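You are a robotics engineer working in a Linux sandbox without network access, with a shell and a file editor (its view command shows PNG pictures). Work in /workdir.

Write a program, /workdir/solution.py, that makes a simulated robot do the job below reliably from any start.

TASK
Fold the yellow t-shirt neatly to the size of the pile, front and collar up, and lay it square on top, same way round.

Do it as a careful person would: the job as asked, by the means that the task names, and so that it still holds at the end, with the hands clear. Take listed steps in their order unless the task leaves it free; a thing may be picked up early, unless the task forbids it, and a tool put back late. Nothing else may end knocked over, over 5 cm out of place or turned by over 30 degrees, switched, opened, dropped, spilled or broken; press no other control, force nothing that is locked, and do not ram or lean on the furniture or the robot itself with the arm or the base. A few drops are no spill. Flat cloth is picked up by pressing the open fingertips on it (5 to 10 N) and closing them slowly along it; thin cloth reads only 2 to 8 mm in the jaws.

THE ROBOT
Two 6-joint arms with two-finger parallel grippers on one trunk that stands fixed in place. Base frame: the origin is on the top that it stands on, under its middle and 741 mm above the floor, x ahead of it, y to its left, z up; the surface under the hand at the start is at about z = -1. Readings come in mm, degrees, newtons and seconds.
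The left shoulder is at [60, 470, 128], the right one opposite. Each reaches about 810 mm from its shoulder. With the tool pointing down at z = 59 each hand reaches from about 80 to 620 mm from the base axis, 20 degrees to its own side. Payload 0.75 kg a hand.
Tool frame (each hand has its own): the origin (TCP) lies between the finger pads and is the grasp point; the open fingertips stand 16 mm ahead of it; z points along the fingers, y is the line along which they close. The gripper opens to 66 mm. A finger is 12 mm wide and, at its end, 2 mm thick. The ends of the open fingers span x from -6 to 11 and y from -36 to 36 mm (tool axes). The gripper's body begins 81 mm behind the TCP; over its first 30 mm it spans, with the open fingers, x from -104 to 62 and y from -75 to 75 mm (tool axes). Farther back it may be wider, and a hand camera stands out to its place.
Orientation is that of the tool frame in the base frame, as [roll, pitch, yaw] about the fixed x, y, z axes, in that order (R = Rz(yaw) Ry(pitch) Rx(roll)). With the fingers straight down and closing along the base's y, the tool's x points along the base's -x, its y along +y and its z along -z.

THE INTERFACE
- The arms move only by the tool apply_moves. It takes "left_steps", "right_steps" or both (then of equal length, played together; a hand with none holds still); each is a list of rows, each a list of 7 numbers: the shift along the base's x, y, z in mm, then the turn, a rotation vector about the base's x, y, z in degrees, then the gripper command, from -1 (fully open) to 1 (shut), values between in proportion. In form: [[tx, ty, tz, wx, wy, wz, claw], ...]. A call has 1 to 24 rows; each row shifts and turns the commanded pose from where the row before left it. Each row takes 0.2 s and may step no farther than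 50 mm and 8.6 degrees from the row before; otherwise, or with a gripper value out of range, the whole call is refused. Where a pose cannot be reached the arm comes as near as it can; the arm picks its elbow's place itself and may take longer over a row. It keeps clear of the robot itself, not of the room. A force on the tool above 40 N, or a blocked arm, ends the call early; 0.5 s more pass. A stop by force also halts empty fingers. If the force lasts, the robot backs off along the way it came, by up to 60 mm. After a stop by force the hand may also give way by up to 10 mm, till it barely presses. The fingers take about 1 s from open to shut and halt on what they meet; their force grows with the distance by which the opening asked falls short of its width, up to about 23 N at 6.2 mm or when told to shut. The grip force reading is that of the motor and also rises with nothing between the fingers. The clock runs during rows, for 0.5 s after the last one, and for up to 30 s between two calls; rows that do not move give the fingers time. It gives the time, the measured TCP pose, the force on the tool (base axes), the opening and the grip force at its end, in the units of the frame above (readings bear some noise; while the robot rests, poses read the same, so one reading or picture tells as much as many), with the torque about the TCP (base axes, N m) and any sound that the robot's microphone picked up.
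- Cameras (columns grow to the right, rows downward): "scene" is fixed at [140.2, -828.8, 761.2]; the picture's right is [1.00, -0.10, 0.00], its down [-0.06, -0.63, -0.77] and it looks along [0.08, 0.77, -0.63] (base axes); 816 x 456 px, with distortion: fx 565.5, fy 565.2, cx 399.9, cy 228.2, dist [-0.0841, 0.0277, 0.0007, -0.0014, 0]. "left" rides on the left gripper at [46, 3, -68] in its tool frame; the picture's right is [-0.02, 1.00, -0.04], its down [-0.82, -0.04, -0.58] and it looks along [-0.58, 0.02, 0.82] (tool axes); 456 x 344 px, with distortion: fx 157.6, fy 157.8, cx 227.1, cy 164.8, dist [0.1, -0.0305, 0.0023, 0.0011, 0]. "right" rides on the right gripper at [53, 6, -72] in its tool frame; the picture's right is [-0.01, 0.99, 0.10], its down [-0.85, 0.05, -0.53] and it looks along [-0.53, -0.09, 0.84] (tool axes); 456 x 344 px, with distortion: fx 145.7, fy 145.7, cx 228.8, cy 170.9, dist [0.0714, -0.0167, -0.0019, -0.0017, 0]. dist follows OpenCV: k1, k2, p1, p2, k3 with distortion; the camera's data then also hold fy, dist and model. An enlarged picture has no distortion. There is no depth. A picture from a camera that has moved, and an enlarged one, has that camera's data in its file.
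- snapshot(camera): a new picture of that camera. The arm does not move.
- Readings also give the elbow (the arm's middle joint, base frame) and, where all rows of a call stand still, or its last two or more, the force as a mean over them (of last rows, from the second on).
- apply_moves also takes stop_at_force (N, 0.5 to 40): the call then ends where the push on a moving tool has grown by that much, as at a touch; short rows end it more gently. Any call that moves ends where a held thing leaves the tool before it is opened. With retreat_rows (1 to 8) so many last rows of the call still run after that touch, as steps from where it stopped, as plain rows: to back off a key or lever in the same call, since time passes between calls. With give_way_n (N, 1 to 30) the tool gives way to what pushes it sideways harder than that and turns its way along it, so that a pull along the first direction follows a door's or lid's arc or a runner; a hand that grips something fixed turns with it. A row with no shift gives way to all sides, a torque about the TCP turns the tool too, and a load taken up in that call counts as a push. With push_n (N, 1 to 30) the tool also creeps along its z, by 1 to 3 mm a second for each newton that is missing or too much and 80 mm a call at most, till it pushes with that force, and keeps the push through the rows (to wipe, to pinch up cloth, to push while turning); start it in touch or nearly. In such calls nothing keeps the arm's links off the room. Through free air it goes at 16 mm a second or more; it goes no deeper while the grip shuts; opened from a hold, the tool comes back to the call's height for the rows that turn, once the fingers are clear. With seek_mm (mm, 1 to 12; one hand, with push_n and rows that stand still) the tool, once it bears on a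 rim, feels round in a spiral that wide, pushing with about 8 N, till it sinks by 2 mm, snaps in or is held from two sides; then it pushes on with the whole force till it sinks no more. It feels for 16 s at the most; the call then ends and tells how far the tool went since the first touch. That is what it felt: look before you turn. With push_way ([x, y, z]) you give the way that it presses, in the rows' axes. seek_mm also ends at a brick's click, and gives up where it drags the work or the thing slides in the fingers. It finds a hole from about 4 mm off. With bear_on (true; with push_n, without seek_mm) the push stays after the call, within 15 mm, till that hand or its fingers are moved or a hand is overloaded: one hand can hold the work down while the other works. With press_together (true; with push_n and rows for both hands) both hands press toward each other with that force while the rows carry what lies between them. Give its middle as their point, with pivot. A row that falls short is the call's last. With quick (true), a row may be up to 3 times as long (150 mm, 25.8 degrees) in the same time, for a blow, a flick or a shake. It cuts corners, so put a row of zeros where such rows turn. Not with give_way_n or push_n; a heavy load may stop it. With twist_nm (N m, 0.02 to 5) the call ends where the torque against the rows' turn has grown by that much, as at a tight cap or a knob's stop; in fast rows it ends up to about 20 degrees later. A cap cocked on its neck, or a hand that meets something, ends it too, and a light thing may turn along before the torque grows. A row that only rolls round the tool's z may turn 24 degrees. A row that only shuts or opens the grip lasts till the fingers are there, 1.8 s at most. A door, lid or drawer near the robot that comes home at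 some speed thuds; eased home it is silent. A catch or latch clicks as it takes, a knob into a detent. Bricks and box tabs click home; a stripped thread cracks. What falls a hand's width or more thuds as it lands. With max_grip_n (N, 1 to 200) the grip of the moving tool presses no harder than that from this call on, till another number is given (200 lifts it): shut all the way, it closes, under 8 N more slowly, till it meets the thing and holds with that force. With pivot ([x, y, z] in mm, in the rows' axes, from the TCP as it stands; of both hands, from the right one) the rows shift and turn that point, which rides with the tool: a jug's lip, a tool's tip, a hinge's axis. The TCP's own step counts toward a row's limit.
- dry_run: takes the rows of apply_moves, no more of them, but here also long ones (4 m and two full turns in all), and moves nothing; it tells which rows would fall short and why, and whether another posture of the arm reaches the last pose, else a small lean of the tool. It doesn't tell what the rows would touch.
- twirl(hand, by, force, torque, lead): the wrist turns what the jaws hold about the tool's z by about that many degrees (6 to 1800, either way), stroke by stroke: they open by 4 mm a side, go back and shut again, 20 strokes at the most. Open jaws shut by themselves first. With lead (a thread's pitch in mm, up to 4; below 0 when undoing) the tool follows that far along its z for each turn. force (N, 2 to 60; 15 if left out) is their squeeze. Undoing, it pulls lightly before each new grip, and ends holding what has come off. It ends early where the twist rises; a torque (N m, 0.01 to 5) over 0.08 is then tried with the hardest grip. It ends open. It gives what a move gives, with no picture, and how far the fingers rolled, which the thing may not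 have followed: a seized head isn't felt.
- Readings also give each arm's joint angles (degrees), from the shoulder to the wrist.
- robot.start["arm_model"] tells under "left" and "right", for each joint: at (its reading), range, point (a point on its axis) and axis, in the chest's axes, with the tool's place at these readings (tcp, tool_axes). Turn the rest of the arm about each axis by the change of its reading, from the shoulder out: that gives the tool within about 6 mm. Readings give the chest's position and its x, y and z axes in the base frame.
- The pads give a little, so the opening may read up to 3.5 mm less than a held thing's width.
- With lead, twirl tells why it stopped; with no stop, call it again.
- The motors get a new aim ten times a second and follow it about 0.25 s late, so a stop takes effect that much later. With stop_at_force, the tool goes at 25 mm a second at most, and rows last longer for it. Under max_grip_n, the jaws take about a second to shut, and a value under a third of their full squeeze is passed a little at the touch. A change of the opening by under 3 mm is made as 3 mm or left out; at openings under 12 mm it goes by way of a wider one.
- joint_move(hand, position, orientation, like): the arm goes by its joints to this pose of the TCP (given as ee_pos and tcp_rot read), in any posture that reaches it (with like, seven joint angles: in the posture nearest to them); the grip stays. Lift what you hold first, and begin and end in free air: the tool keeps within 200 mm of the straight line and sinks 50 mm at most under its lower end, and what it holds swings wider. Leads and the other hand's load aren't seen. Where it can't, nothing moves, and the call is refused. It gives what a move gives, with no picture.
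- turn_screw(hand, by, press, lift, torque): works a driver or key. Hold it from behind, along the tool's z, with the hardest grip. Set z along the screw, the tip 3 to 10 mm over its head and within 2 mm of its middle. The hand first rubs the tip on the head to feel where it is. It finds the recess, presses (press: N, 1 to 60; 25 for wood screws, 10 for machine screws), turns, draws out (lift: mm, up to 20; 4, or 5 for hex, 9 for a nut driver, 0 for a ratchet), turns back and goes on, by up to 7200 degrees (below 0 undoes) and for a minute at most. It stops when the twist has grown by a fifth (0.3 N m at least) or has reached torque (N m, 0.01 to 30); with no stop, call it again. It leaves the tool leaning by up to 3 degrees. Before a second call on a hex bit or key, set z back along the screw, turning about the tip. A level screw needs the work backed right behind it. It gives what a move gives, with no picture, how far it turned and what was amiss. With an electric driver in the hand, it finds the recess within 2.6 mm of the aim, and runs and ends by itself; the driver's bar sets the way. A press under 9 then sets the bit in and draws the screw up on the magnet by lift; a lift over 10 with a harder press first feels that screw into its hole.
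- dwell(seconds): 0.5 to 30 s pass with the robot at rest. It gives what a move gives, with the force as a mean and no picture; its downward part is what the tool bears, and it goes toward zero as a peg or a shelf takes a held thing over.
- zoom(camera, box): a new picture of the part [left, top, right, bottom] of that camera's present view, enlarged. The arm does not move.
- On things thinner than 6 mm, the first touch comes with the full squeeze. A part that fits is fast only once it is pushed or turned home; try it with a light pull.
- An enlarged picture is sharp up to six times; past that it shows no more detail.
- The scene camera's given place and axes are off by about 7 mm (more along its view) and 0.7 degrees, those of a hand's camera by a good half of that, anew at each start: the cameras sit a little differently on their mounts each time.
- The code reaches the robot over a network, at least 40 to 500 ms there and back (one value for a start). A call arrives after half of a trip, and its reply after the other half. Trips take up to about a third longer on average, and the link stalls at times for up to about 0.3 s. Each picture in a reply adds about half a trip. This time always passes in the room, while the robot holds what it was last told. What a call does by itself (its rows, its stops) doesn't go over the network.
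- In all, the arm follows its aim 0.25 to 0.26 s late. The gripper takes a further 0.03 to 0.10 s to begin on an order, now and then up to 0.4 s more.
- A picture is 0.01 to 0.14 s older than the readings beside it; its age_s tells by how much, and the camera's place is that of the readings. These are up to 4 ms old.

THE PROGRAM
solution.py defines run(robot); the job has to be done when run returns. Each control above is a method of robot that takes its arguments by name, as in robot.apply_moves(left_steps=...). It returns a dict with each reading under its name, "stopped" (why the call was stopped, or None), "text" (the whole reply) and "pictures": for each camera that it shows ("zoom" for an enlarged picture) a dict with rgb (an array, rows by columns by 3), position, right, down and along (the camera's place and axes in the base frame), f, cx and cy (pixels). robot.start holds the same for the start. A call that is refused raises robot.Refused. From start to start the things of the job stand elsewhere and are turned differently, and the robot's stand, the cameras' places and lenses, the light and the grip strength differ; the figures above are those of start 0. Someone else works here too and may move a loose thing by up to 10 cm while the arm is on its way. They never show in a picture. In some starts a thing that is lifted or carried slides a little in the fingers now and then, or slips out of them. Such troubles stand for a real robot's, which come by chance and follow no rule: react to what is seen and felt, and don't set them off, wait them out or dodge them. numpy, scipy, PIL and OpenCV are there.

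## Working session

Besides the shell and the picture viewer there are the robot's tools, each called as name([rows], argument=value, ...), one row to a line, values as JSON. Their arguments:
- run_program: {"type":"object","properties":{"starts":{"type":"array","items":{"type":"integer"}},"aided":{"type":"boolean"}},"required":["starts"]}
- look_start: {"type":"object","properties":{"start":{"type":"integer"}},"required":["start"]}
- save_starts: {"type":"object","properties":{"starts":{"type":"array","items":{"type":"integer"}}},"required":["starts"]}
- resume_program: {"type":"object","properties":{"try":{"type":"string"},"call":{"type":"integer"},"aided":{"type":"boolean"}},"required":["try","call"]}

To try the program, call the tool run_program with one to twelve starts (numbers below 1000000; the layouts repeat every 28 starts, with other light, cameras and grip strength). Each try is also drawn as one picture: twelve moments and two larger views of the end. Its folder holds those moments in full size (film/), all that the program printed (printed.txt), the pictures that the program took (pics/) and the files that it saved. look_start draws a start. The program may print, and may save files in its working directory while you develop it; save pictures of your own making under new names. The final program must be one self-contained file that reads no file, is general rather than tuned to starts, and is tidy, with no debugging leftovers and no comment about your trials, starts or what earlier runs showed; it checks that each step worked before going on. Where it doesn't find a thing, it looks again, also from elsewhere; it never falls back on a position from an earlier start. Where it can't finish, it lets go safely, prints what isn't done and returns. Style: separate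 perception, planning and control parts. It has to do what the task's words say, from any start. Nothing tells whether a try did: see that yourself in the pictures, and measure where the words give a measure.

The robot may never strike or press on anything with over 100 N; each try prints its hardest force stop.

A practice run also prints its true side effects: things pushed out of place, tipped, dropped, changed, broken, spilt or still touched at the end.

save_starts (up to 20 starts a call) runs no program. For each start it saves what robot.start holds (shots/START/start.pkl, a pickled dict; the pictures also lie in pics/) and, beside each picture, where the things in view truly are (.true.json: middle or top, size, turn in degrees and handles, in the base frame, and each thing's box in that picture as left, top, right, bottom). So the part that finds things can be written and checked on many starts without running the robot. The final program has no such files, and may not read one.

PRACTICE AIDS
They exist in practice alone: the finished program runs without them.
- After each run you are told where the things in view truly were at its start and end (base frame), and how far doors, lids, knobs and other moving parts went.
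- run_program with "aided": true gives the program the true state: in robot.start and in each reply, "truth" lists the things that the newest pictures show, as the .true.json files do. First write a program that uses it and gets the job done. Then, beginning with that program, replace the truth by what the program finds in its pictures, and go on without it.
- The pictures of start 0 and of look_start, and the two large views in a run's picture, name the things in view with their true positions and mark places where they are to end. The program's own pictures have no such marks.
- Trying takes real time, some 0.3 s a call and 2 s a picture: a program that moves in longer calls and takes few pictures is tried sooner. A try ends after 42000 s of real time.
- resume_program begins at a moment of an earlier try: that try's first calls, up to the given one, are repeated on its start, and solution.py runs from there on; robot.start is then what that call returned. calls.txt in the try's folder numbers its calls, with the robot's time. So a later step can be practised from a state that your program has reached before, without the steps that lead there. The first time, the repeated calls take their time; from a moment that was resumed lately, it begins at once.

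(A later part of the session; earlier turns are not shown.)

View /workdir/pics/m.png

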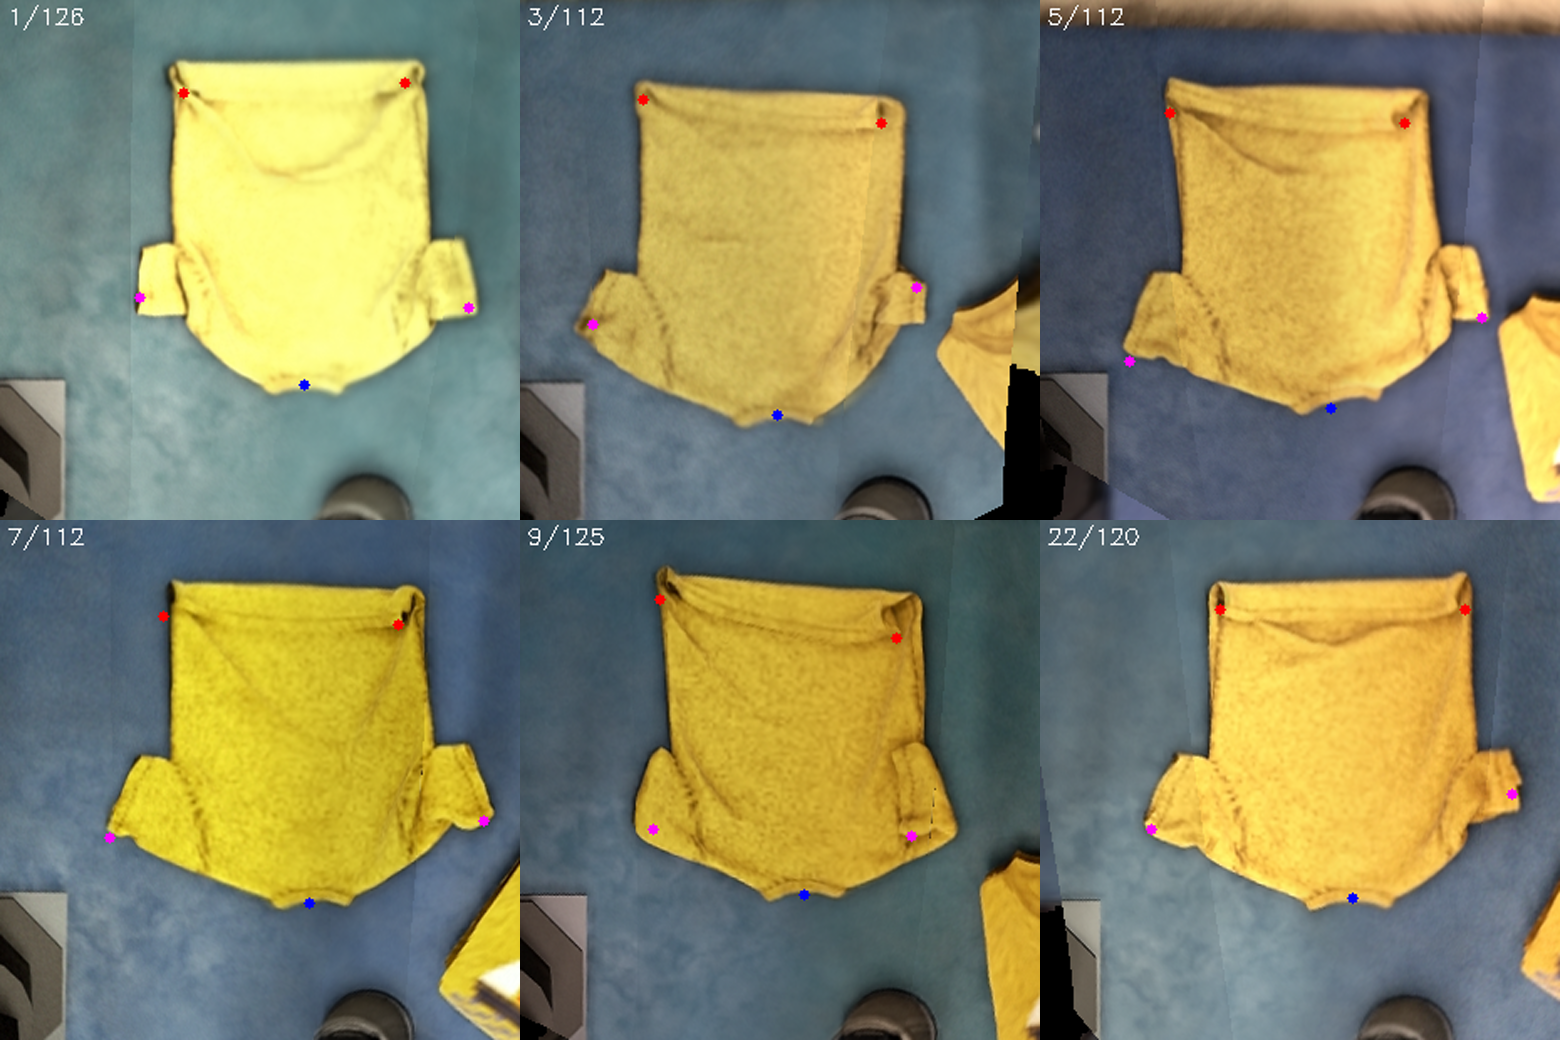

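```bash
cd /workdir; ls; ls src dev; wc -l src/*; cat src/a_geometry.py src/b_cameras.py
```

```text
__pycache__
dev
pics
runs
shots
solution.py
src
start0
dev:
build.sh
cal1.py
cal2.py
cal3.py
e1.py
e2.py
e3.py
e4.py
e5.py
e6.py
e7.py
env.py
fake.py
grid.py
hook.py
lib0.py
lib1.py
looks.py
main.py
mont.py
resume.txt
show.py
t_cal.py
t_cov.py
t_map.py
t_room.py
vis.py
x1.py

src:
a_geometry.py
b_cameras.py
c_room.py
d_shirt.py
e_motion.py
f_plans.py
g_control.py
h_job.py
  132 src/a_geometry.py
  186 src/b_cameras.py
  152 src/c_room.py
  108 src/d_shirt.py
  109 src/e_motion.py
  119 src/f_plans.py
  144 src/g_control.py
   94 src/h_job.py
 1044 total
"""Spreads a crumpled t-shirt, folds it to the size of the pile and lays it on top.

Lengths are in mm, angles in degrees, places in the base frame.  A hand's *pose* is six numbers:
the fingertips' place, the lean of the fingers from straight down (a vector in the table's plane)
and the yaw (the heading of the tool's -x side; the jaws close across it).
"""
from dataclasses import dataclass
from itertools import combinations

import cv2
import numpy as np
from scipy import ndimage
from scipy.optimize import least_squares
from scipy.spatial.transform import Rotation

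HANDS = ("left", "right")
UP = np.array([0.0, 0.0, 1.0])


class Setback(Exception):
    """A step could not be planned or did not work; the job may go on after a new look."""


# ======================================================================================
# Geometry and the arms' kinematics
# ======================================================================================

SHOULDER = {"left": np.array([60.0, 470.0, 128.0]), "right": np.array([60.0, -470.0, 128.0])}
UPPER_ARM, FOREARM, WRIST_TO_TIP, TCP_TO_TIP = 305.9, 300.0, 216.0, 16.0


def norm(v):
    return np.linalg.norm(v, axis=-1)


def unit(v):
    return v / np.maximum(norm(v), 1e-9)[..., None]


def dot(a, b):
    return (a * b).sum(-1)


def heading(angle):
    return np.stack([np.cos(np.radians(angle)), np.sin(np.radians(angle))], -1)


def bearing(v):
    return np.degrees(np.arctan2(v[..., 1], v[..., 0]))


def leftward(v):
    return np.stack([-v[..., 1], v[..., 0]], -1)


def wrap(angle, period=360):
    return (angle + period / 2) % period - period / 2


def rotation(vector):
    return Rotation.from_rotvec(vector, degrees=True).as_matrix()


def outward(hand, place):
    """The bearing of a place from a hand's shoulder."""
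    return bearing(place[..., :2] - SHOULDER[hand][:2])


@dataclass
class Frame:
    """A frame in the table's plane, with coordinates (along, to the left)."""
    origin: np.ndarray
    along: np.ndarray

    @property
    def axes(self):
        return np.array([self.along, leftward(self.along)])

    def world(self, local):
        return self.origin + np.asarray(local, float) @ self.axes

    def local(self, world):
        return (np.asarray(world)[..., :2] - self.origin) @ self.axes.T


def tool_axes(pose):
    """The tool's axes, as columns, for any array of poses."""
    tilt, side = np.radians(norm(pose[..., 3:5])), np.arctan2(pose[..., 4], pose[..., 3])
    roll = np.radians(pose[..., 5]) - side
    ct, st, cs, ss = np.cos(tilt), np.sin(tilt), np.cos(side), np.sin(side)
    cr, sr = np.cos(roll), np.sin(roll)
    x = -np.stack([cr * ct * cs - sr * ss, cr * ct * ss + sr * cs, cr * st], -1)
    z = np.stack([st * cs, st * ss, -ct], -1)
    return np.stack([x, np.cross(z, x), z], -1)


def pose_from(hand, tip, axes):
    lean = unit(axes[:2, 2]) * np.degrees(np.arccos(np.clip(-axes[2, 2], -1, 1)))
    upright = rotation([-lean[1], lean[0], 0]) @ axes
    radial = outward(hand, tip)
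    return np.r_[tip, lean, radial + wrap(bearing(-upright[:, 0]) - radial)]


def arm_links(hand, tip, axes):
    """Elbow, wrist and the normal of the arm's plane."""
    wrist = tip - WRIST_TO_TIP * axes[..., 2]
    line = wrist - SHOULDER[hand]
    span = np.clip(norm(line), 50, UPPER_ARM + FOREARM - 1)[..., None]
    normal = unit(np.cross(UP, line))
    ahead = (UPPER_ARM ** 2 + span ** 2 - FOREARM ** 2) / (2 * span)
    rise = np.sqrt(UPPER_ARM ** 2 - ahead ** 2) * np.cross(unit(line), normal)
    return SHOULDER[hand] + ahead * unit(line) + rise, wrist, normal


def turn_joints(hand, tip, axes, angles):
    """Where the tool gets to when each of the six joints turns on by a small angle."""
    elbow, wrist, normal = arm_links(hand, tip, axes)
    forearm = unit(wrist - elbow)
    joints = [(SHOULDER[hand], UP), (SHOULDER[hand], normal), (elbow, normal), (wrist, forearm),
              (wrist, unit(np.cross(forearm, axes[:, 2]))), (wrist, axes[:, 2])]
    turns = rotation([axis * angle for (_, axis), angle in zip(joints, angles)])
    for (point, _), turn in zip(joints[::-1], turns[::-1]):
        tip, axes = point + turn @ (tip - point), turn @ axes
    return tip, axes


def read_tool(reading, hand):
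    """The fingertips' place and the tool's axes as the motors tell them."""
    axes = Rotation.from_euler("xyz", reading[hand + "_tcp_rot"], degrees=True).as_matrix()
    return np.array(reading[hand + "_ee_pos"]) + TCP_TO_TIP * axes[:, 2], axes


# ======================================================================================
# Perception: cameras and their calibration
# ======================================================================================

CELL = 2.0
MAP_ORIGIN = np.array([-140.0, -620.0])
MAP = MAP_ORIGIN + CELL * np.moveaxis(np.mgrid[:470, :620], 0, -1)


def to_cells(points):
    """Places on the table as (column, row) of the map."""
    return ((np.asarray(points) - MAP_ORIGIN) / CELL)[..., ::-1]


def from_cells(cells):
    return MAP_ORIGIN + CELL * np.asarray(cells, float)[..., ::-1]


def sample(grid, points):
    """The values of a map at places on the table."""
    cells = np.moveaxis(to_cells(points)[..., ::-1], -1, 0)
    return ndimage.map_coordinates(grid.astype(np.float32), cells, order=1, mode="nearest")


class View:
    """A picture with its camera's pose, at first as it was read."""

    def __init__(self, camera, picture):
        self.camera, self.rgb = camera, np.ascontiguousarray(picture["rgb"], np.uint8)
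        self.place = self.read_place = np.array(picture["position"], float)
        axes = np.array([picture["right"], picture["down"], picture["along"]], float).T
        self.axes = self.read_axes = Rotation.from_matrix(axes).as_matrix()
        self.focal = np.array([picture["f"], picture.get("fy", picture["f"])])
        self.centre = np.array([picture["cx"], picture["cy"]])
        self.lens = picture.get("dist", [0] * 5)
        self.clear = np.ones(self.rgb.shape[:2], np.uint8)

    def distort(self, xy):
        k1, k2, p1, p2, k3 = self.lens
        x, y = xy[..., 0], xy[..., 1]
        r2 = np.minimum(x * x + y * y, 3.0)
        gain = 1 + r2 * (k1 + r2 * (k2 + r2 * k3))
        return np.stack([x * gain + 2 * p1 * x * y + p2 * (r2 + 2 * x * x),
                         y * gain + 2 * p2 * x * y + p1 * (r2 + 2 * y * y)], -1)

    def rays(self, pixels):
        """Directions of pixels in the camera's own axes."""
        seen = xy = (pixels - self.centre) / self.focal
        for _ in range(10):
            xy = xy + seen - self.distort(xy)
        return unit(np.c_[xy, np.ones(len(xy))])

    def from_above(self, height):
        """The picture laid on the map at a height, and where it shows anything."""
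        local = (np.dstack([MAP, np.full(MAP.shape[:2], height)]) - self.place) @ self.axes
        xy = local[..., :2] / np.maximum(local[..., 2:], 1e-3)
        pixels = self.centre + self.focal * self.distort(xy)
        pixels = np.where(norm(xy)[..., None] < 1.7, pixels, -9).astype(np.float32)
        seen = cv2.remap(self.clear * np.uint8(255), pixels, None, cv2.INTER_LINEAR) == 255
        return cv2.remap(self.rgb, pixels, None, cv2.INTER_CUBIC, None, cv2.BORDER_REPLICATE), seen


def find_features(view):
    """Rays and descriptors of features in the picture as it is, and as seen from above."""
    sift, found = cv2.SIFT_create(900, contrastThreshold=0.012), []
    for flat, (rgb, clear) in enumerate([(view.rgb, view.clear), view.from_above(0.0)]):
        mask = cv2.erode(clear.astype(np.uint8), np.ones((13, 13)))
        points, marks = sift.detectAndCompute(cv2.cvtColor(rgb, cv2.COLOR_RGB2GRAY), mask)
        if len(points) < 12:
            found.append(None)
            continue
        spots = np.array([point.pt for point in points]) - 0.25
        rays = view.rays(spots) if not flat else unit(
            (np.c_[from_cells(spots), np.zeros(len(spots))] - view.place) @ view.axes)
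        found.append((rays, np.sqrt(marks / marks.sum(1, keepdims=True))))
    return found


def match_views(views):
    """For each match of a feature, its two views' numbers and its two rays."""
    features, matcher = [find_features(view) for view in views], cv2.BFMatcher()
    numbers, rays = [], []
    for i, j in combinations(range(len(views)), 2):
        pair = np.array([
            (a[0][best.queryIdx], b[0][best.trainIdx])
            for a, b in zip(features[i], features[j]) if a and b
            for best, second in matcher.knnMatch(a[1], b[1], k=2)
            if best.distance < 0.75 * second.distance])
        if len(pair) < 14 or norm(views[i].place - views[j].place) < 40:
            continue
        flat = pair[..., :2] / pair[..., 2:]
        _, good = cv2.findEssentialMat(flat[:, 0].copy(), flat[:, 1].copy(), np.eye(3),
                                       cv2.RANSAC, 0.99, 0.008, 200)
        if good is not None and good.sum() >= 12:
            rays += list(pair[good.ravel() > 0])
            numbers += [(i, j)] * int(good.sum())
    if len(rays) < 200:
        raise Setback("the pictures have too little in common to calibrate the arms")
    return np.array(numbers), np.array(rays)


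class Calibration:
    """The zero errors of the joints and the errors of the cameras' mounts.

    Each camera has twelve numbers: its turn and its shift on its mount, and six joint offsets.
    """
    SPREAD = {"scene": np.r_[[0.5] * 3, [5.0] * 3, [0.0] * 6],
              **{hand: np.r_[[0.3] * 3, [2.5] * 3, 0.6, 0.5, 0.5, 3.5, 2.5, 2.5] for hand in HANDS}}
    PLAY = 0.15

    def __init__(self, start):
        self.errors = {camera: np.zeros(12) for camera in self.SPREAD}
        self.mounts, self.clear = {}, {}
        for hand in HANDS:
            view, (tip, axes) = View(hand, start["pictures"][hand]), read_tool(start, hand)
            self.mounts[hand] = axes.T @ (view.place - tip), axes.T @ view.axes

    def offsets(self, hand):
        return self.errors[hand][6:]

    def camera_pose(self, view, errors):
        place, axes = view.read_place, view.read_axes
        if view.camera in HANDS:
            shift, turn = self.mounts[view.camera]
            tool = axes @ turn.T
            tip, tool = turn_joints(view.camera, place - tool @ shift, tool, errors[6:])
            place, axes = tip + tool @ shift, tool @ turn
        return place + axes @ errors[3:6], axes @ rotation(errors[:3])

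    def correct(self, view):
        view.place, view.axes = self.camera_pose(view, self.errors[view.camera])
        view.clear = self.clear.get(view.camera, view.clear)
        return view

    def mask_fingers(self, views):
        """The open fingers are what is dark in nearly all pictures of a hand's camera."""
        for hand in HANDS:
            light = np.percentile([v.rgb.max(2) for v in views if v.camera == hand], 80, axis=0)
            dark = light < 0.7 * np.percentile(light[:len(light) // 3], 15)
            dark = ndimage.binary_opening(dark, iterations=2)
            low = np.arange(len(dark))[:, None] > 0.8 * len(dark)
            fingers = ndimage.binary_fill_holes(ndimage.binary_propagation(dark & low, mask=dark))
            self.clear[hand] = 1 - cv2.dilate(fingers.astype(np.uint8), np.ones((13, 13)))

    def sensitivity(self, views):
        """How each view's turn and place change with the unknowns, each in units of its spread."""
        cameras = list(self.SPREAD)
        slopes = np.zeros((len(views), 6, 36 + 3 * len(views)))
        for i, view in enumerate(views):
            errors = self.errors[view.camera]
            place, axes = self.camera_pose(view, errors)
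            for k, step in enumerate(np.diag(self.SPREAD[view.camera]) / 100):
                moved, turned = self.camera_pose(view, errors + step)
                change = np.r_[Rotation.from_matrix(turned @ axes.T).as_rotvec(), moved - place]
                slopes[i, :, 12 * cameras.index(view.camera) + k] = 100 * change
            slopes[i, :3, 36 + 3 * i:39 + 3 * i] = np.radians(self.PLAY) * np.eye(3)
        return slopes.reshape(6 * len(views), -1)

    def fit(self, views):
        """Finds the errors under which matched rays meet; gives the points where they do."""
        self.mask_fingers(views)
        numbers, rays = match_views([self.correct(view) for view in views])
        unknowns, each = np.zeros(36 + 3 * len(views)), np.arange(len(rays))
        for tolerance in np.radians([4, 3, 2, 1.5, 1, 0.7, 0.5, 0.3, 0.2, 0.2] + [0.15] * 8):
            for k, camera in enumerate(self.SPREAD):
                self.errors[camera] = unknowns[12 * k:12 * k + 12] * self.SPREAD[camera]
            for view, play in zip(views, unknowns[36:].reshape(-1, 3)):
                view.axes = rotation(self.PLAY * play) @ self.correct(view).axes
            places = np.array([view.place for view in views])[numbers]
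            a, b = np.einsum("mkij,mkj->kmi", np.array([v.axes for v in views])[numbers], rays)
            base = places[:, 1] - places[:, 0]
            scale = np.hypot(norm(np.cross(base, a)), norm(np.cross(base, b)))
            normal = np.cross(a, b)
            miss = dot(base, normal) / scale
            slopes = np.zeros((len(rays), len(views), 6))
            slopes[each, numbers[:, 0]] = np.c_[np.cross(a, np.cross(b, base)), -normal]
            slopes[each, numbers[:, 1]] = np.c_[np.cross(b, np.cross(base, a)), normal]
            slopes = slopes.reshape(len(rays), -1) / scale[:, None] @ self.sensitivity(views)
            weighted = slopes.T * 0.5 / (tolerance ** 2 + miss ** 2)
            unknowns -= np.linalg.solve(weighted @ slopes + np.eye(len(unknowns)),
                                        weighted @ miss + unknowns)
        depth = dot(np.cross(base, b), normal) / dot(normal, normal)
        good = (abs(miss) < 2 * tolerance) & (norm(normal) > 0.2) & (depth > 0)
        return (places[:, 0] + depth[:, None] * a)[good]
```

```bash
cd /workdir; cat src/c_room.py src/d_shirt.py
```

```text
# ======================================================================================
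# Perception: the table, the wall and the pile
# ======================================================================================

def yellowness(rgb):
    """Well above zero on the cloth, about zero on what is grey, below zero on the table."""
    rgb = rgb.astype(np.float32)
    return (rgb[..., :2].min(-1) - rgb[..., 2]) / (rgb.max(-1) + 25)


def print_colours(rgb):
    """The red and orange of the print that marks a shirt's front."""
    red, green, blue = np.moveaxis(cv2.GaussianBlur(rgb.astype(np.float32), (0, 0), 1), -1, 0)
    return (red > 120) & (red - green > 0.3 * red) & (green - blue < 1.2 * (red - green))


def yellow_maps(views, height):
    """Each view's yellowness on the map, NaN where it sees nothing."""
    above = [view.from_above(height) for view in views]
    return np.array([np.where(seen, cv2.GaussianBlur(yellowness(rgb), (0, 0), 1), np.nan)
                     for rgb, seen in above])


def cloth_mask(yellow):
    warm = yellow[yellow > 0.12]
    mask = yellow > (max(0.45 * np.median(warm), 0.1) if warm.size else 1)
    return ndimage.binary_opening(ndimage.binary_fill_holes(mask), iterations=2)


def blobs(mask, least):
    """The connected parts of a mask of at least that area, the largest first."""
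    labels, _ = ndimage.label(mask)
    areas = np.bincount(labels.ravel())[1:] * CELL ** 2
    return [labels == k + 1 for k in np.argsort(-areas) if areas[k] >= least]


def outline_of(mask):
    """The edge of a blob, counterclockwise, with a point every CELL."""
    contours, _ = cv2.findContours(mask.astype(np.uint8), cv2.RETR_EXTERNAL, cv2.CHAIN_APPROX_NONE)
    points = from_cells(max(contours, key=len)[:, 0])
    points = ndimage.gaussian_filter1d(points, 1.2, axis=0, mode="wrap")
    points = np.r_[points, points[:1]]
    run_length = np.r_[0, np.cumsum(norm(np.diff(points, axis=0)))]
    steps = np.arange(0, run_length[-1], CELL)
    return np.stack([np.interp(steps, run_length, values) for values in points.T], -1)


def signed_distance(mask):
    """Distance from a mask's edge, positive inside."""
    return CELL * (ndimage.distance_transform_edt(mask) - ndimage.distance_transform_edt(~mask))


@dataclass
class Block:
    """A rectangle on the table with a height; of a folded shirt, the frame points to the collar."""
    frame: Frame
    size: np.ndarray
    top: float

    def gap(self, points):
        """Distance outside the rectangle, seen from above."""
        beyond = abs(self.frame.local(points)) - self.size / 2
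        return norm(np.maximum(beyond, 0)) + np.minimum(beyond.max(-1), 0)


def fit_block(mask, top, toward):
    """The rectangle round a blob, squared with its edges and pointing nearest to a direction."""
    edge = outline_of(mask)
    chords = bearing(np.roll(edge, -15, 0) - np.roll(edge, 15, 0))
    angle = bearing(heading(4 * chords).sum(0)) / 4
    angle = bearing(toward) + wrap(angle - bearing(toward), 90)
    sides = wrap(chords - angle, 180)
    frame = Frame(np.zeros(2), heading(angle + np.median(sides[abs(sides) < 20])))
    low, high = np.percentile(frame.local(edge), [1, 99], axis=0)
    return Block(Frame(frame.world((low + high) / 2), frame.along), high - low + CELL, top)


@dataclass
class Room:
    table: float = 0.0
    wall: Frame = None          # on the table's far edge, pointing into the wall
    bare: np.ndarray = None     # where the table was seen bare
    things: np.ndarray = None   # points of other things that stand on the table
    pile: Block = None

    def before_wall(self):
        return self.wall.local(MAP)[..., 0] < -10


def find_wall(bare):
    """The straight far edge of the bare table."""
    columns = np.flatnonzero((bare.sum(0) > 60) & (abs(MAP[0, :, 1]) < 480))
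    x, y = MAP[len(bare) - 1 - bare[::-1, columns].argmax(0), columns].T
    start, slope = least_squares(lambda p: p[0] + p[1] * y - x, [np.median(x), 0], loss="soft_l1").x
    return Frame(np.array([start, 0.0]), unit(np.array([1.0, -slope])))


def carve(views, height):
    """The yellowness that most views agree on, so that what stands up casts no shadow."""
    maps = np.sort(yellow_maps(views, height), axis=0)
    return np.take_along_axis(maps, np.isfinite(maps).sum(0)[None] // 4, 0)[0]


def map_room(views, points):
    """The table, what stands on it and a first estimate of the pile, from many views."""
    yellow = carve(views, 0.0)
    cold = np.nanmedian(yellow[norm(MAP - [330, 0]) < 350])
    tables = blobs(ndimage.binary_opening(yellow < 0.5 * cold, iterations=2), 1e5)
    if not tables:
        raise Setback("the table was not found")
    room = Room(wall=find_wall(tables[0]), bare=tables[0])
    inside = room.before_wall() & (abs(MAP[..., 1]) < 520) & (MAP[..., 0] > -70)
    cloth = ndimage.binary_closing(cloth_mask(np.where(inside, yellow, -1)), iterations=8)
    on_cloth = signed_distance(ndimage.binary_fill_holes(cloth))

    # The pile is the stretch of cloth whose points lie most nearly at one height.
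    points = points[(sample(on_cloth, points[:, :2]) > 0) & (abs(points[:, 2] - 85) < 70)]
    if len(points) < 30:
        raise Setback("the pile was not found")
    seeds = points[::len(points) // 400 + 1]
    near = norm(seeds[:, None, :2] - points[:, :2]) < 110
    even = near & (abs(seeds[:, None, 2] - points[:, 2]) < 6)
    flat = points[even[(even.sum(1) / (near.sum(1) + 30)).argmax()]]
    top, middle = np.median(flat[:, 2]), flat[:, :2].mean(0)
    tops = cloth_mask(np.where(inside & (norm(MAP - middle) < 220), carve(views, top), -1))
    tops = blobs(ndimage.binary_opening(tops, iterations=5), 1e4)
    if not tops:
        raise Setback("the pile was not found")
    room.pile = fit_block(min(tops, key=lambda blob: norm(MAP[blob].mean(0) - middle)), top, heading(0))

    others = inside & (room.wall.local(MAP)[..., 0] < -20) & (MAP[..., 0] > 200) & ~room.bare
    others = ndimage.binary_opening(others & (on_cloth < -30) & (room.pile.gap(MAP) > 30), iterations=4)
    room.things = MAP[::12, ::12][others[::12, ::12]]
    return room


def measure_pile(views, room):
    """The pile's top, from pictures taken above it.  Its print lies away from its collar."""
    maps = yellow_maps(views, room.pile.top - 6)
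    yellow = np.nansum(maps, 0) / np.maximum(np.isfinite(maps).sum(0), 1)
    near = room.before_wall() & (room.pile.gap(MAP) < 130)
    found = blobs(ndimage.binary_opening(cloth_mask(np.where(near, yellow, -1)), iterations=3), 1e4)
    if not found:
        raise Setback("the pile was not found")
    mask = max(found, key=lambda blob: (room.pile.gap(MAP[blob]) < 0).sum())
    mask = ndimage.binary_fill_holes(signed_distance(signed_distance(mask) > -30) > 29)
    marked = (yellow < 0.5 * np.median(yellow[mask])) & (signed_distance(mask) > 10)
    if marked.sum() < 50:
        raise Setback("the print on the pile was not found")
    return fit_block(mask, room.pile.top, MAP[mask].mean(0) - MAP[marked].mean(0))


# ======================================================================================
# Perception: the shirt
# ======================================================================================

@dataclass
class Corner:
    index: int
    place: np.ndarray
    inward: np.ndarray
    sharpness: float


class Shirt:
    """The shirt's outline on the table, and whether its print shows."""

    def __init__(self, views, room):
        maps = yellow_maps(views, room.table + 3)
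        for view, yellow in zip(views, maps):
            share = (room.pile.top - room.table) / (view.place[2] - room.table)
            for part in (share, share / 2):
                yellow[room.pile.gap(MAP + part * (view.place[:2] - MAP)) < 12] = np.nan
        inside = room.before_wall() & (room.pile.gap(MAP) > 16) & (MAP[..., 0] > -70)
        inside &= (norm(MAP) > 45) & (abs(MAP[..., 1]) < 540)
        found = blobs(cloth_mask(np.where(inside, np.fmin.reduce(maps), -1)), 1.2e4)
        if not found:
            raise Setback("the shirt was not found")
        self.mask = found[0]
        self.edge, self.depth = outline_of(self.mask), signed_distance(self.mask)
        self.centre, self.area = MAP[self.mask].mean(0), self.mask.sum() * CELL ** 2
        above = [view.from_above(room.table + 3) for view in views]
        self.printed = max((print_colours(rgb) & seen & self.mask).sum()
                           for rgb, seen in above) * CELL ** 2 > 150
        self.corners = self.find_corners()

    def corner_at(self, index, reach=14):
        before, place, after = self.edge[(index + np.array([-reach, 0, reach])) % len(self.edge)]
        return Corner(index, place, leftward(unit(after - before)),
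                      wrap(bearing(after - place) - bearing(place - before)))

    def find_corners(self):
        corners = [self.corner_at(i) for i in range(len(self.edge))]
        peaks = ndimage.maximum_filter1d([c.sharpness for c in corners], 25, mode="wrap")
        return [c for c, peak in zip(corners, peaks) if c.sharpness >= max(peak, 28)]

    def corner_near(self, place):
        return min(self.corners, key=lambda c: norm(c.place - place) - 0.3 * c.sharpness)

    def corner_far(self, place):
        return max(self.corners, key=lambda c: norm(c.place - place) + 0.2 * c.sharpness)

    def stretch(self, first, last):
        """The edge from one index on to another."""
        return self.edge[(first + np.arange((last - first) % len(self.edge) + 1)) % len(self.edge)]

    def tips(self):
        """The two pointed ends that lie farthest apart."""
        return max(combinations(self.corners, 2), key=lambda pair: norm(pair[0].place - pair[1].place)
                   + 0.5 * (pair[0].sharpness + pair[1].sharpness))

    def free_ends(self, held):
        """The two outer corners of the end that trailed when the shirt was laid out."""
        across = unit(held[0] - held[1])
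        frame = Frame(held.mean(0), leftward(across) * np.sign(leftward(across) @ (self.centre - held[0])))
        length = frame.local(self.edge)[:, 0].max()
        far = [c for c in self.corners if frame.local(c.place)[0] > 0.5 * length] or self.corners
        return [max(far, key=lambda c: frame.local(c.place) @ heading(angle) + 0.2 * c.sharpness)
                for angle in (55, -55)]

    def sleeves(self, held):
        """Both sleeves' ends, after the shirt was laid out by two places of which one is a sleeve.

        The other sleeve shows by the notch of its armpit.
        """
        hull = np.sort(cv2.convexHull(self.edge.astype(np.float32), returnPoints=False).ravel())
        notches = []
        for first, last in zip(hull, np.roll(hull, -1)):
            part = self.stretch(first, last)
            depth = Frame(part[0], unit(part[-1] - part[0])).local(part)[:, 1].max()
            ends = [self.corner_near(end) for end in part[[0, -1]]]
            ends = [end for end in ends if norm(held - end.place).min() > 110]
            if depth > 15 and len(ends) == 2:
                cuff = min(ends, key=lambda end: norm(held - end.place).min())
                notches.append((depth * len(ends), cuff))
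        if not notches:
            return None
        cuff = max(notches, key=lambda notch: notch[0])[1]
        other = held[norm(held - cuff.place).argmax()]
        return cuff, self.corner_near(other + 20 * unit(other - self.centre))

    def hem(self, width, facing):
        """The ends of a straight edge of about that width between two square corners."""
        best, best_score = None, 0.45
        for a in self.corners:
            for b in self.corners:
                length = norm(b.place - a.place)
                if not 0.72 * width < length < 1.15 * width:
                    continue
                frame = Frame(a.place, unit(b.place - a.place))
                bow = abs(frame.local(self.stretch(a.index, b.index))[:, 1]).max()
                grid = np.stack(np.meshgrid([-35, 20, length - 20, length + 35], np.arange(20, 140, 10)), -1)
                cover = sample(self.mask, frame.world(grid)).mean(0) @ [-0.5, 0.5, 0.5, -0.5]
                score = (cover - bow / 150 - abs(length / width - 1)
                         - 0.5 * (1 + leftward(frame.along) @ facing))
                if score > best_score:
                    best, best_score = (a, b), score
        return best
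```

```bash
cd /workdir; cat src/e_motion.py src/f_plans.py
```

```text
# ======================================================================================
# Planning: postures and paths of the arms
# ======================================================================================

# The gripper as balls: place from the fingertips in the tool's axes, and radius.
GRIPPER = np.array([[0, 15, -14, 10], [0, -15, -14, 10], [0, 24, -58, 19], [0, -24, -58, 19],
                    [0, 44, -108, 27], [0, -44, -108, 27], [42, 0, -104, 28], [-35, 0, -125, 30],
                    [-76, 0, -118, 31], [0, 0, -160, 42]], float)
FOREARM_BALLS = np.linspace(0, 1, 6)[:, None]
RADII = np.r_[GRIPPER[:, 3], [40] * len(FOREARM_BALLS)]
MAST = np.r_[[[0, 0, 15, 55]], np.linspace([-4, 0, 70, 30], [-185, 0, 620, 27], 16)]
ARM_BASES = np.array([[60, side * 470, z, 62] for side in (1, -1) for z in (30, 110)])
THING_HEIGHT, THING_RADIUS = 115, 24
MARGIN = 14


class Planner:
    """Turns wished poses of both hands (arrays ... x 2 x 6) into ones that are in reach and clear."""

    def __init__(self, room):
        self.room = room

    def joint_excess(self, hand, axes, elbow, wrist, normal):
        """By how much the arm is past each of its limits, less a reserve."""
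        upper, line, fore = elbow - SHOULDER[hand], wrist - SHOULDER[hand], unit(wrist - elbow)
        x, y, z = np.moveaxis(axes, -1, 0)
        shoulder = np.degrees(np.arctan2(dot(upper, np.cross(normal, UP)), upper[..., 2]))
        swivel = np.degrees(np.arctan2(dot(z, normal), dot(z, np.cross(normal, fore))))
        pitch = np.degrees(np.arccos(np.clip(dot(z, fore), -1, 1)))
        roll = np.degrees(np.arctan2(dot(fore, y), -dot(fore, x)))
        return 2 * np.stack([norm(line) - 591, 110 - norm(line[..., :2]), shoulder - 76, pitch - 118,
                             18 - pitch, abs(swivel) - 90, abs(roll) - 155], -1)

    def room_gaps(self, balls):
        """The gaps between an arm's balls and everything that stands still."""
        room, fixed = self.room, np.r_[MAST, ARM_BASES]
        gaps = [(norm(balls[..., None, :] - fixed[:, :3]) - fixed[:, 3]).min(-1) - RADII,
                (balls[..., 2] - room.table - RADII)[..., 4:]]
        if room.wall is not None:
            gaps.append(-room.wall.local(balls)[..., 0] - RADII)
        if room.pile is not None:
            beside, above = room.pile.gap(balls), balls[..., 2] - room.pile.top
            gap = np.where(np.minimum(beside, above) > 0, np.hypot(beside, above),
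                           np.maximum(beside, above))
            gaps.append(gap - RADII + MARGIN * (np.arange(len(RADII)) < 4))
        if room.things is not None and len(room.things):
            beside = norm(balls[..., None, :2] - room.things).min(-1)
            above = np.maximum(balls[..., 2] - room.table - THING_HEIGHT + THING_RADIUS, 0)
            gaps.append(np.hypot(beside, above) - THING_RADIUS - RADII)
        return np.concatenate(gaps, -1)

    def faults(self, poses):
        """All ways in which poses eat into the reserves; up to MARGIN is still safe."""
        faults, arms = [], []
        for k, hand in enumerate(HANDS):
            tip, axes = poses[..., k, :3], tool_axes(poses[..., k, :])
            elbow, wrist, normal = arm_links(hand, tip, axes)
            arms.append(np.concatenate([
                tip[..., None, :] + GRIPPER[:, :3] @ np.swapaxes(axes, -1, -2),
                wrist[..., None, :] + FOREARM_BALLS * (elbow - wrist)[..., None, :]], -2))
            faults += [self.joint_excess(hand, axes, elbow, wrist, normal),
                       MARGIN - self.room_gaps(arms[k])]
        between = (norm(arms[0][..., None, :] - arms[1][..., None, :, :]) - RADII).min(-1) - RADII
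        return np.maximum(np.concatenate(faults + [MARGIN + 4 - between], -1), 0)

    def settle(self, wished, moving, level=0.0):
        """Leans and turns the moving hands as little as makes each pair of poses safe.

        level weighs the wish that both fingertips be at one height.
        """
        free = np.eye(12).reshape(12, 2, 6)[np.outer(moving, [0, 0, 0, 1, 1, 1]).ravel() > 0]

        def misses(poses):
            change = (poses - wished)[..., 3:] * [0.3, 0.3, 0.2]
            return np.concatenate([change.reshape(*poses.shape[:-2], 6), 3 * self.faults(poses),
                                   level * np.degrees(tool_axes(poses)[..., 2, 1])], -1)

        poses, each = wished.copy(), np.arange(len(wished))
        for _ in range(40):
            miss = misses(poses)
            slopes = np.moveaxis(misses(poses + 0.05 * free[:, None]) - miss, 0, 1) / 0.05
            step = np.linalg.solve(slopes @ np.swapaxes(slopes, 1, 2), -slopes @ miss[..., None])[..., 0]
            step = np.tensordot(step / np.maximum(norm(step) / 10, 1)[:, None], free, 1)
            tries = poses + np.multiply.outer([0, 0.05, 0.3, 1], step)
            best = tries[norm(misses(tries)).argmin(0), each]
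            poses, change = best, abs(best - poses).max()
            if change < 0.02:
                break
        return poses

    def is_safe(self, poses):
        return self.faults(poses).max() < MARGIN - 3

    def track(self, start, waypoints, moving):
        """Closely spaced safe poses from a start through waypoints."""
        def fill(poses, shift, turn):
            filled = [poses[0]]
            for a, b in zip(poses, poses[1:]):
                count = max(norm((b - a)[:, :3]).max() / shift, norm((b - a)[:, 3:]).max() / turn)
                filled += list(np.linspace(a, b, int(count) + 2)[1:])
            return np.array(filled)

        coarse = fill([start, *self.settle(np.array(waypoints, float), moving)], 40, 15)
        track = fill([start, *self.settle(coarse[1:], moving)], 10, 2)
        if self.faults(track).max() > max(MARGIN - 3, self.faults(start).max() + 1):
            raise Setback("no safe way for the arms was found")
        return track


# ======================================================================================
# Planning: where to look, where to take the shirt and where to bring it
# ======================================================================================

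# A t-shirt's usual measures, in lengths and widths of a folded one.
SHIRT_LENGTH, BODY_WIDTH, SLEEVE_SPAN = 1.92, 1.7, 2.5
LOOKS = np.array([[[300, 260, 390, 8, -15, -90], [300, -100, 380, 2, 30, 90]],
                  [[320, 380, 410, 16, -3, -90], [300, -160, 390, 9, 10, 90]]], float)
ASIDE = np.array([[270, 450, 360, 16, 0, -45], [270, -450, 360, 16, 0, 45]], float)


def survey_poses(k, shift):
    """Poses high over the table that work all joints of an arm while its camera looks down."""
    side, poses = (-1, 1)[k], []
    for x, y, z, out, across, turn in [
            (230, -470, 380, 22, 0, 90), (370, -400, 380, 8, 5, 115), (200, -320, 390, 18, 0, 0),
            (120, -260, 350, 12, 0, -55), (250, -240, 260, -12, 0, 10), (150, -120, 370, 12, 0, -50),
            (230, -60, 270, 0, -5, -10), (330, -20, 340, 30, 0, 60), (370, -170, 290, -5, 22, 105),
            (330, -120, 400, 16, 0, 35), (290, -260, 410, 14, -8, 70)]:
        place = np.array([x + shift, side * y, z - shift])
        radial = outward(HANDS[k], place)
        lean = out * heading(radial) + side * across * heading(radial + 90)
        poses.append(np.r_[place, lean, radial + side * turn])
    return poses


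def pose_over_pile(k, pile, mount, turn):
    """A pose that puts a hand's camera straight above the pile."""
    radial = outward(HANDS[k], pile.frame.origin)
    yaw = radial + turn
    pose = np.r_[pile.frame.origin, pile.top + 420, 16 * heading(radial) - 4 * heading(yaw), yaw]
    pose[:3] -= tool_axes(pose) @ mount
    return pose


def bare_spot(room):
    """A place for the left hand to feel the table's height."""
    score = np.minimum(signed_distance(room.bare), 110) - 0.2 * norm(MAP - [380, 200])
    return MAP[np.unravel_index(score.argmax(), score.shape)]


def choose_place(room):
    """Where the shirt is to lie flat: a frame at the middle of its hem, pointing to its collar."""
    length, width = room.pile.size * [SHIRT_LENGTH, 0.5]
    half = [(0, BODY_WIDTH), (0.3, BODY_WIDTH), (0.55, 0.85 * SLEEVE_SPAN), (0.8, SLEEVE_SPAN),
            (0.93, BODY_WIDTH), (1, 0.6)]
    shape = [(a * length, side * b * width) for a, b in half for side in (1, -1)]

    def cost(frame):
        points = frame.world(shape)
        plate = np.maximum(points[:, 0] - 160, 370 - abs(points[:, 1]))
        gaps = [room.pile.gap(points) - 35, norm(points) - 90, plate - 10,
                -room.wall.local(points)[:, 0] - 45]
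        gaps += [norm(points[:, None] - room.things).min(1) - 70] if len(room.things) else []
        middle_line = frame.world([(0, width), (0.75 * length, -40)])
        gaps.append(690 - norm(middle_line - SHOULDER["right"][:2]))
        return ((np.minimum(np.concatenate(gaps), 0) ** 2).sum() - 2 * frame.origin[0]
                + 0.5 * frame.world((length / 2, 0))[1] + bearing(-frame.along) ** 2)

    return min((Frame(np.array([x, y], float), -heading(angle)) for x in range(480, 551, 10)
                for y in range(40, 241, 10) for angle in range(-15, 11, 5)), key=cost)


def grips(planner, rest, places, closings, height, moving):
    """Poses for pinching at places with the jaws closing along directions, and how awkward they are."""
    radial = np.array([outward(hand, place) for hand, place in zip(HANDS, places)])
    yaws = radial + wrap(bearing(closings) + 90 - radial, 180)
    other_way = -180 * np.sign(yaws - radial)
    wished = np.array([np.where(moving[:, None], np.c_[places, [height] * 2, np.zeros((2, 2)),
                                                        yaws + other_way * flip], rest)
                       for flip in ((0, 0), (0, 1), (1, 0), (1, 1))])
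    poses = planner.settle(wished, moving, level=1.5 * moving)
    strain = (0.5 * norm(poses[..., 3:5]) + abs(poses - wished)[..., 5]
              + 0.3 * abs(poses[..., 5] - radial) + 170 * abs(tool_axes(poses)[..., 2, 1]))
    costs = strain @ moving + 30 * planner.faults(poses).max(-1)
    return poses[costs.argmin()], costs.min()


def holding_poses(start, stations):
    """Poses of both hands for stations (middle, height, bearing from right to left, width)."""
    first, poses = bearing(start[0] - start[1]), []
    for middle, height, angle, width in stations:
        places = middle + np.outer([0.5, -0.5], width * heading(angle))
        radial = np.array([outward(hand, place) for hand, place in zip(HANDS, places)])
        yaws = np.clip(start[:, 5] + wrap(angle - first), radial - 100, radial + 100)
        poses.append(np.c_[places, [height] * 2, np.zeros((2, 2)), yaws])
    return poses


@dataclass
class Lay:
    """How hanging cloth is laid down: the hands' middle at its start and end, and their bearing."""
    start: np.ndarray
    end: np.ndarray
    angle: float

    def lift(self, taken, floor, length):
        middle, across = taken[:, :2].mean(0), (taken[0] - taken[1])[:2]
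        angle = 90 + wrap(bearing(across) - 90)
        return [(middle + part * (self.start - middle), floor + rise * length,
                 angle + part * (self.angle - angle), norm(across) - 15)
                for part, rise in ((0.1, 0.5), (0.4, 0.95), (0.7, 1), (1, 1))]

    def slope(self, floor, length, width):
        """Down along a curve that draws the cloth out flat behind the hands."""
        return [(self.start + part * (self.end - self.start), floor + 24 + drop * (length - 24),
                 self.angle, width)
                for part, drop in ((0.25, 0.64), (0.58, 0.27), (0.82, 0.09), (1, 0))]


def lay_ahead(place, inset):
    end = place.world((inset, 0))
    return Lay(place.world((inset + (end[0] - 95) / abs(place.along[0]), 0)), end, bearing(-place.along) + 90)


def lay_sideways():
    return Lay(np.array([322.0, -10.0]), np.array([322.0, 245.0]), 0)
```

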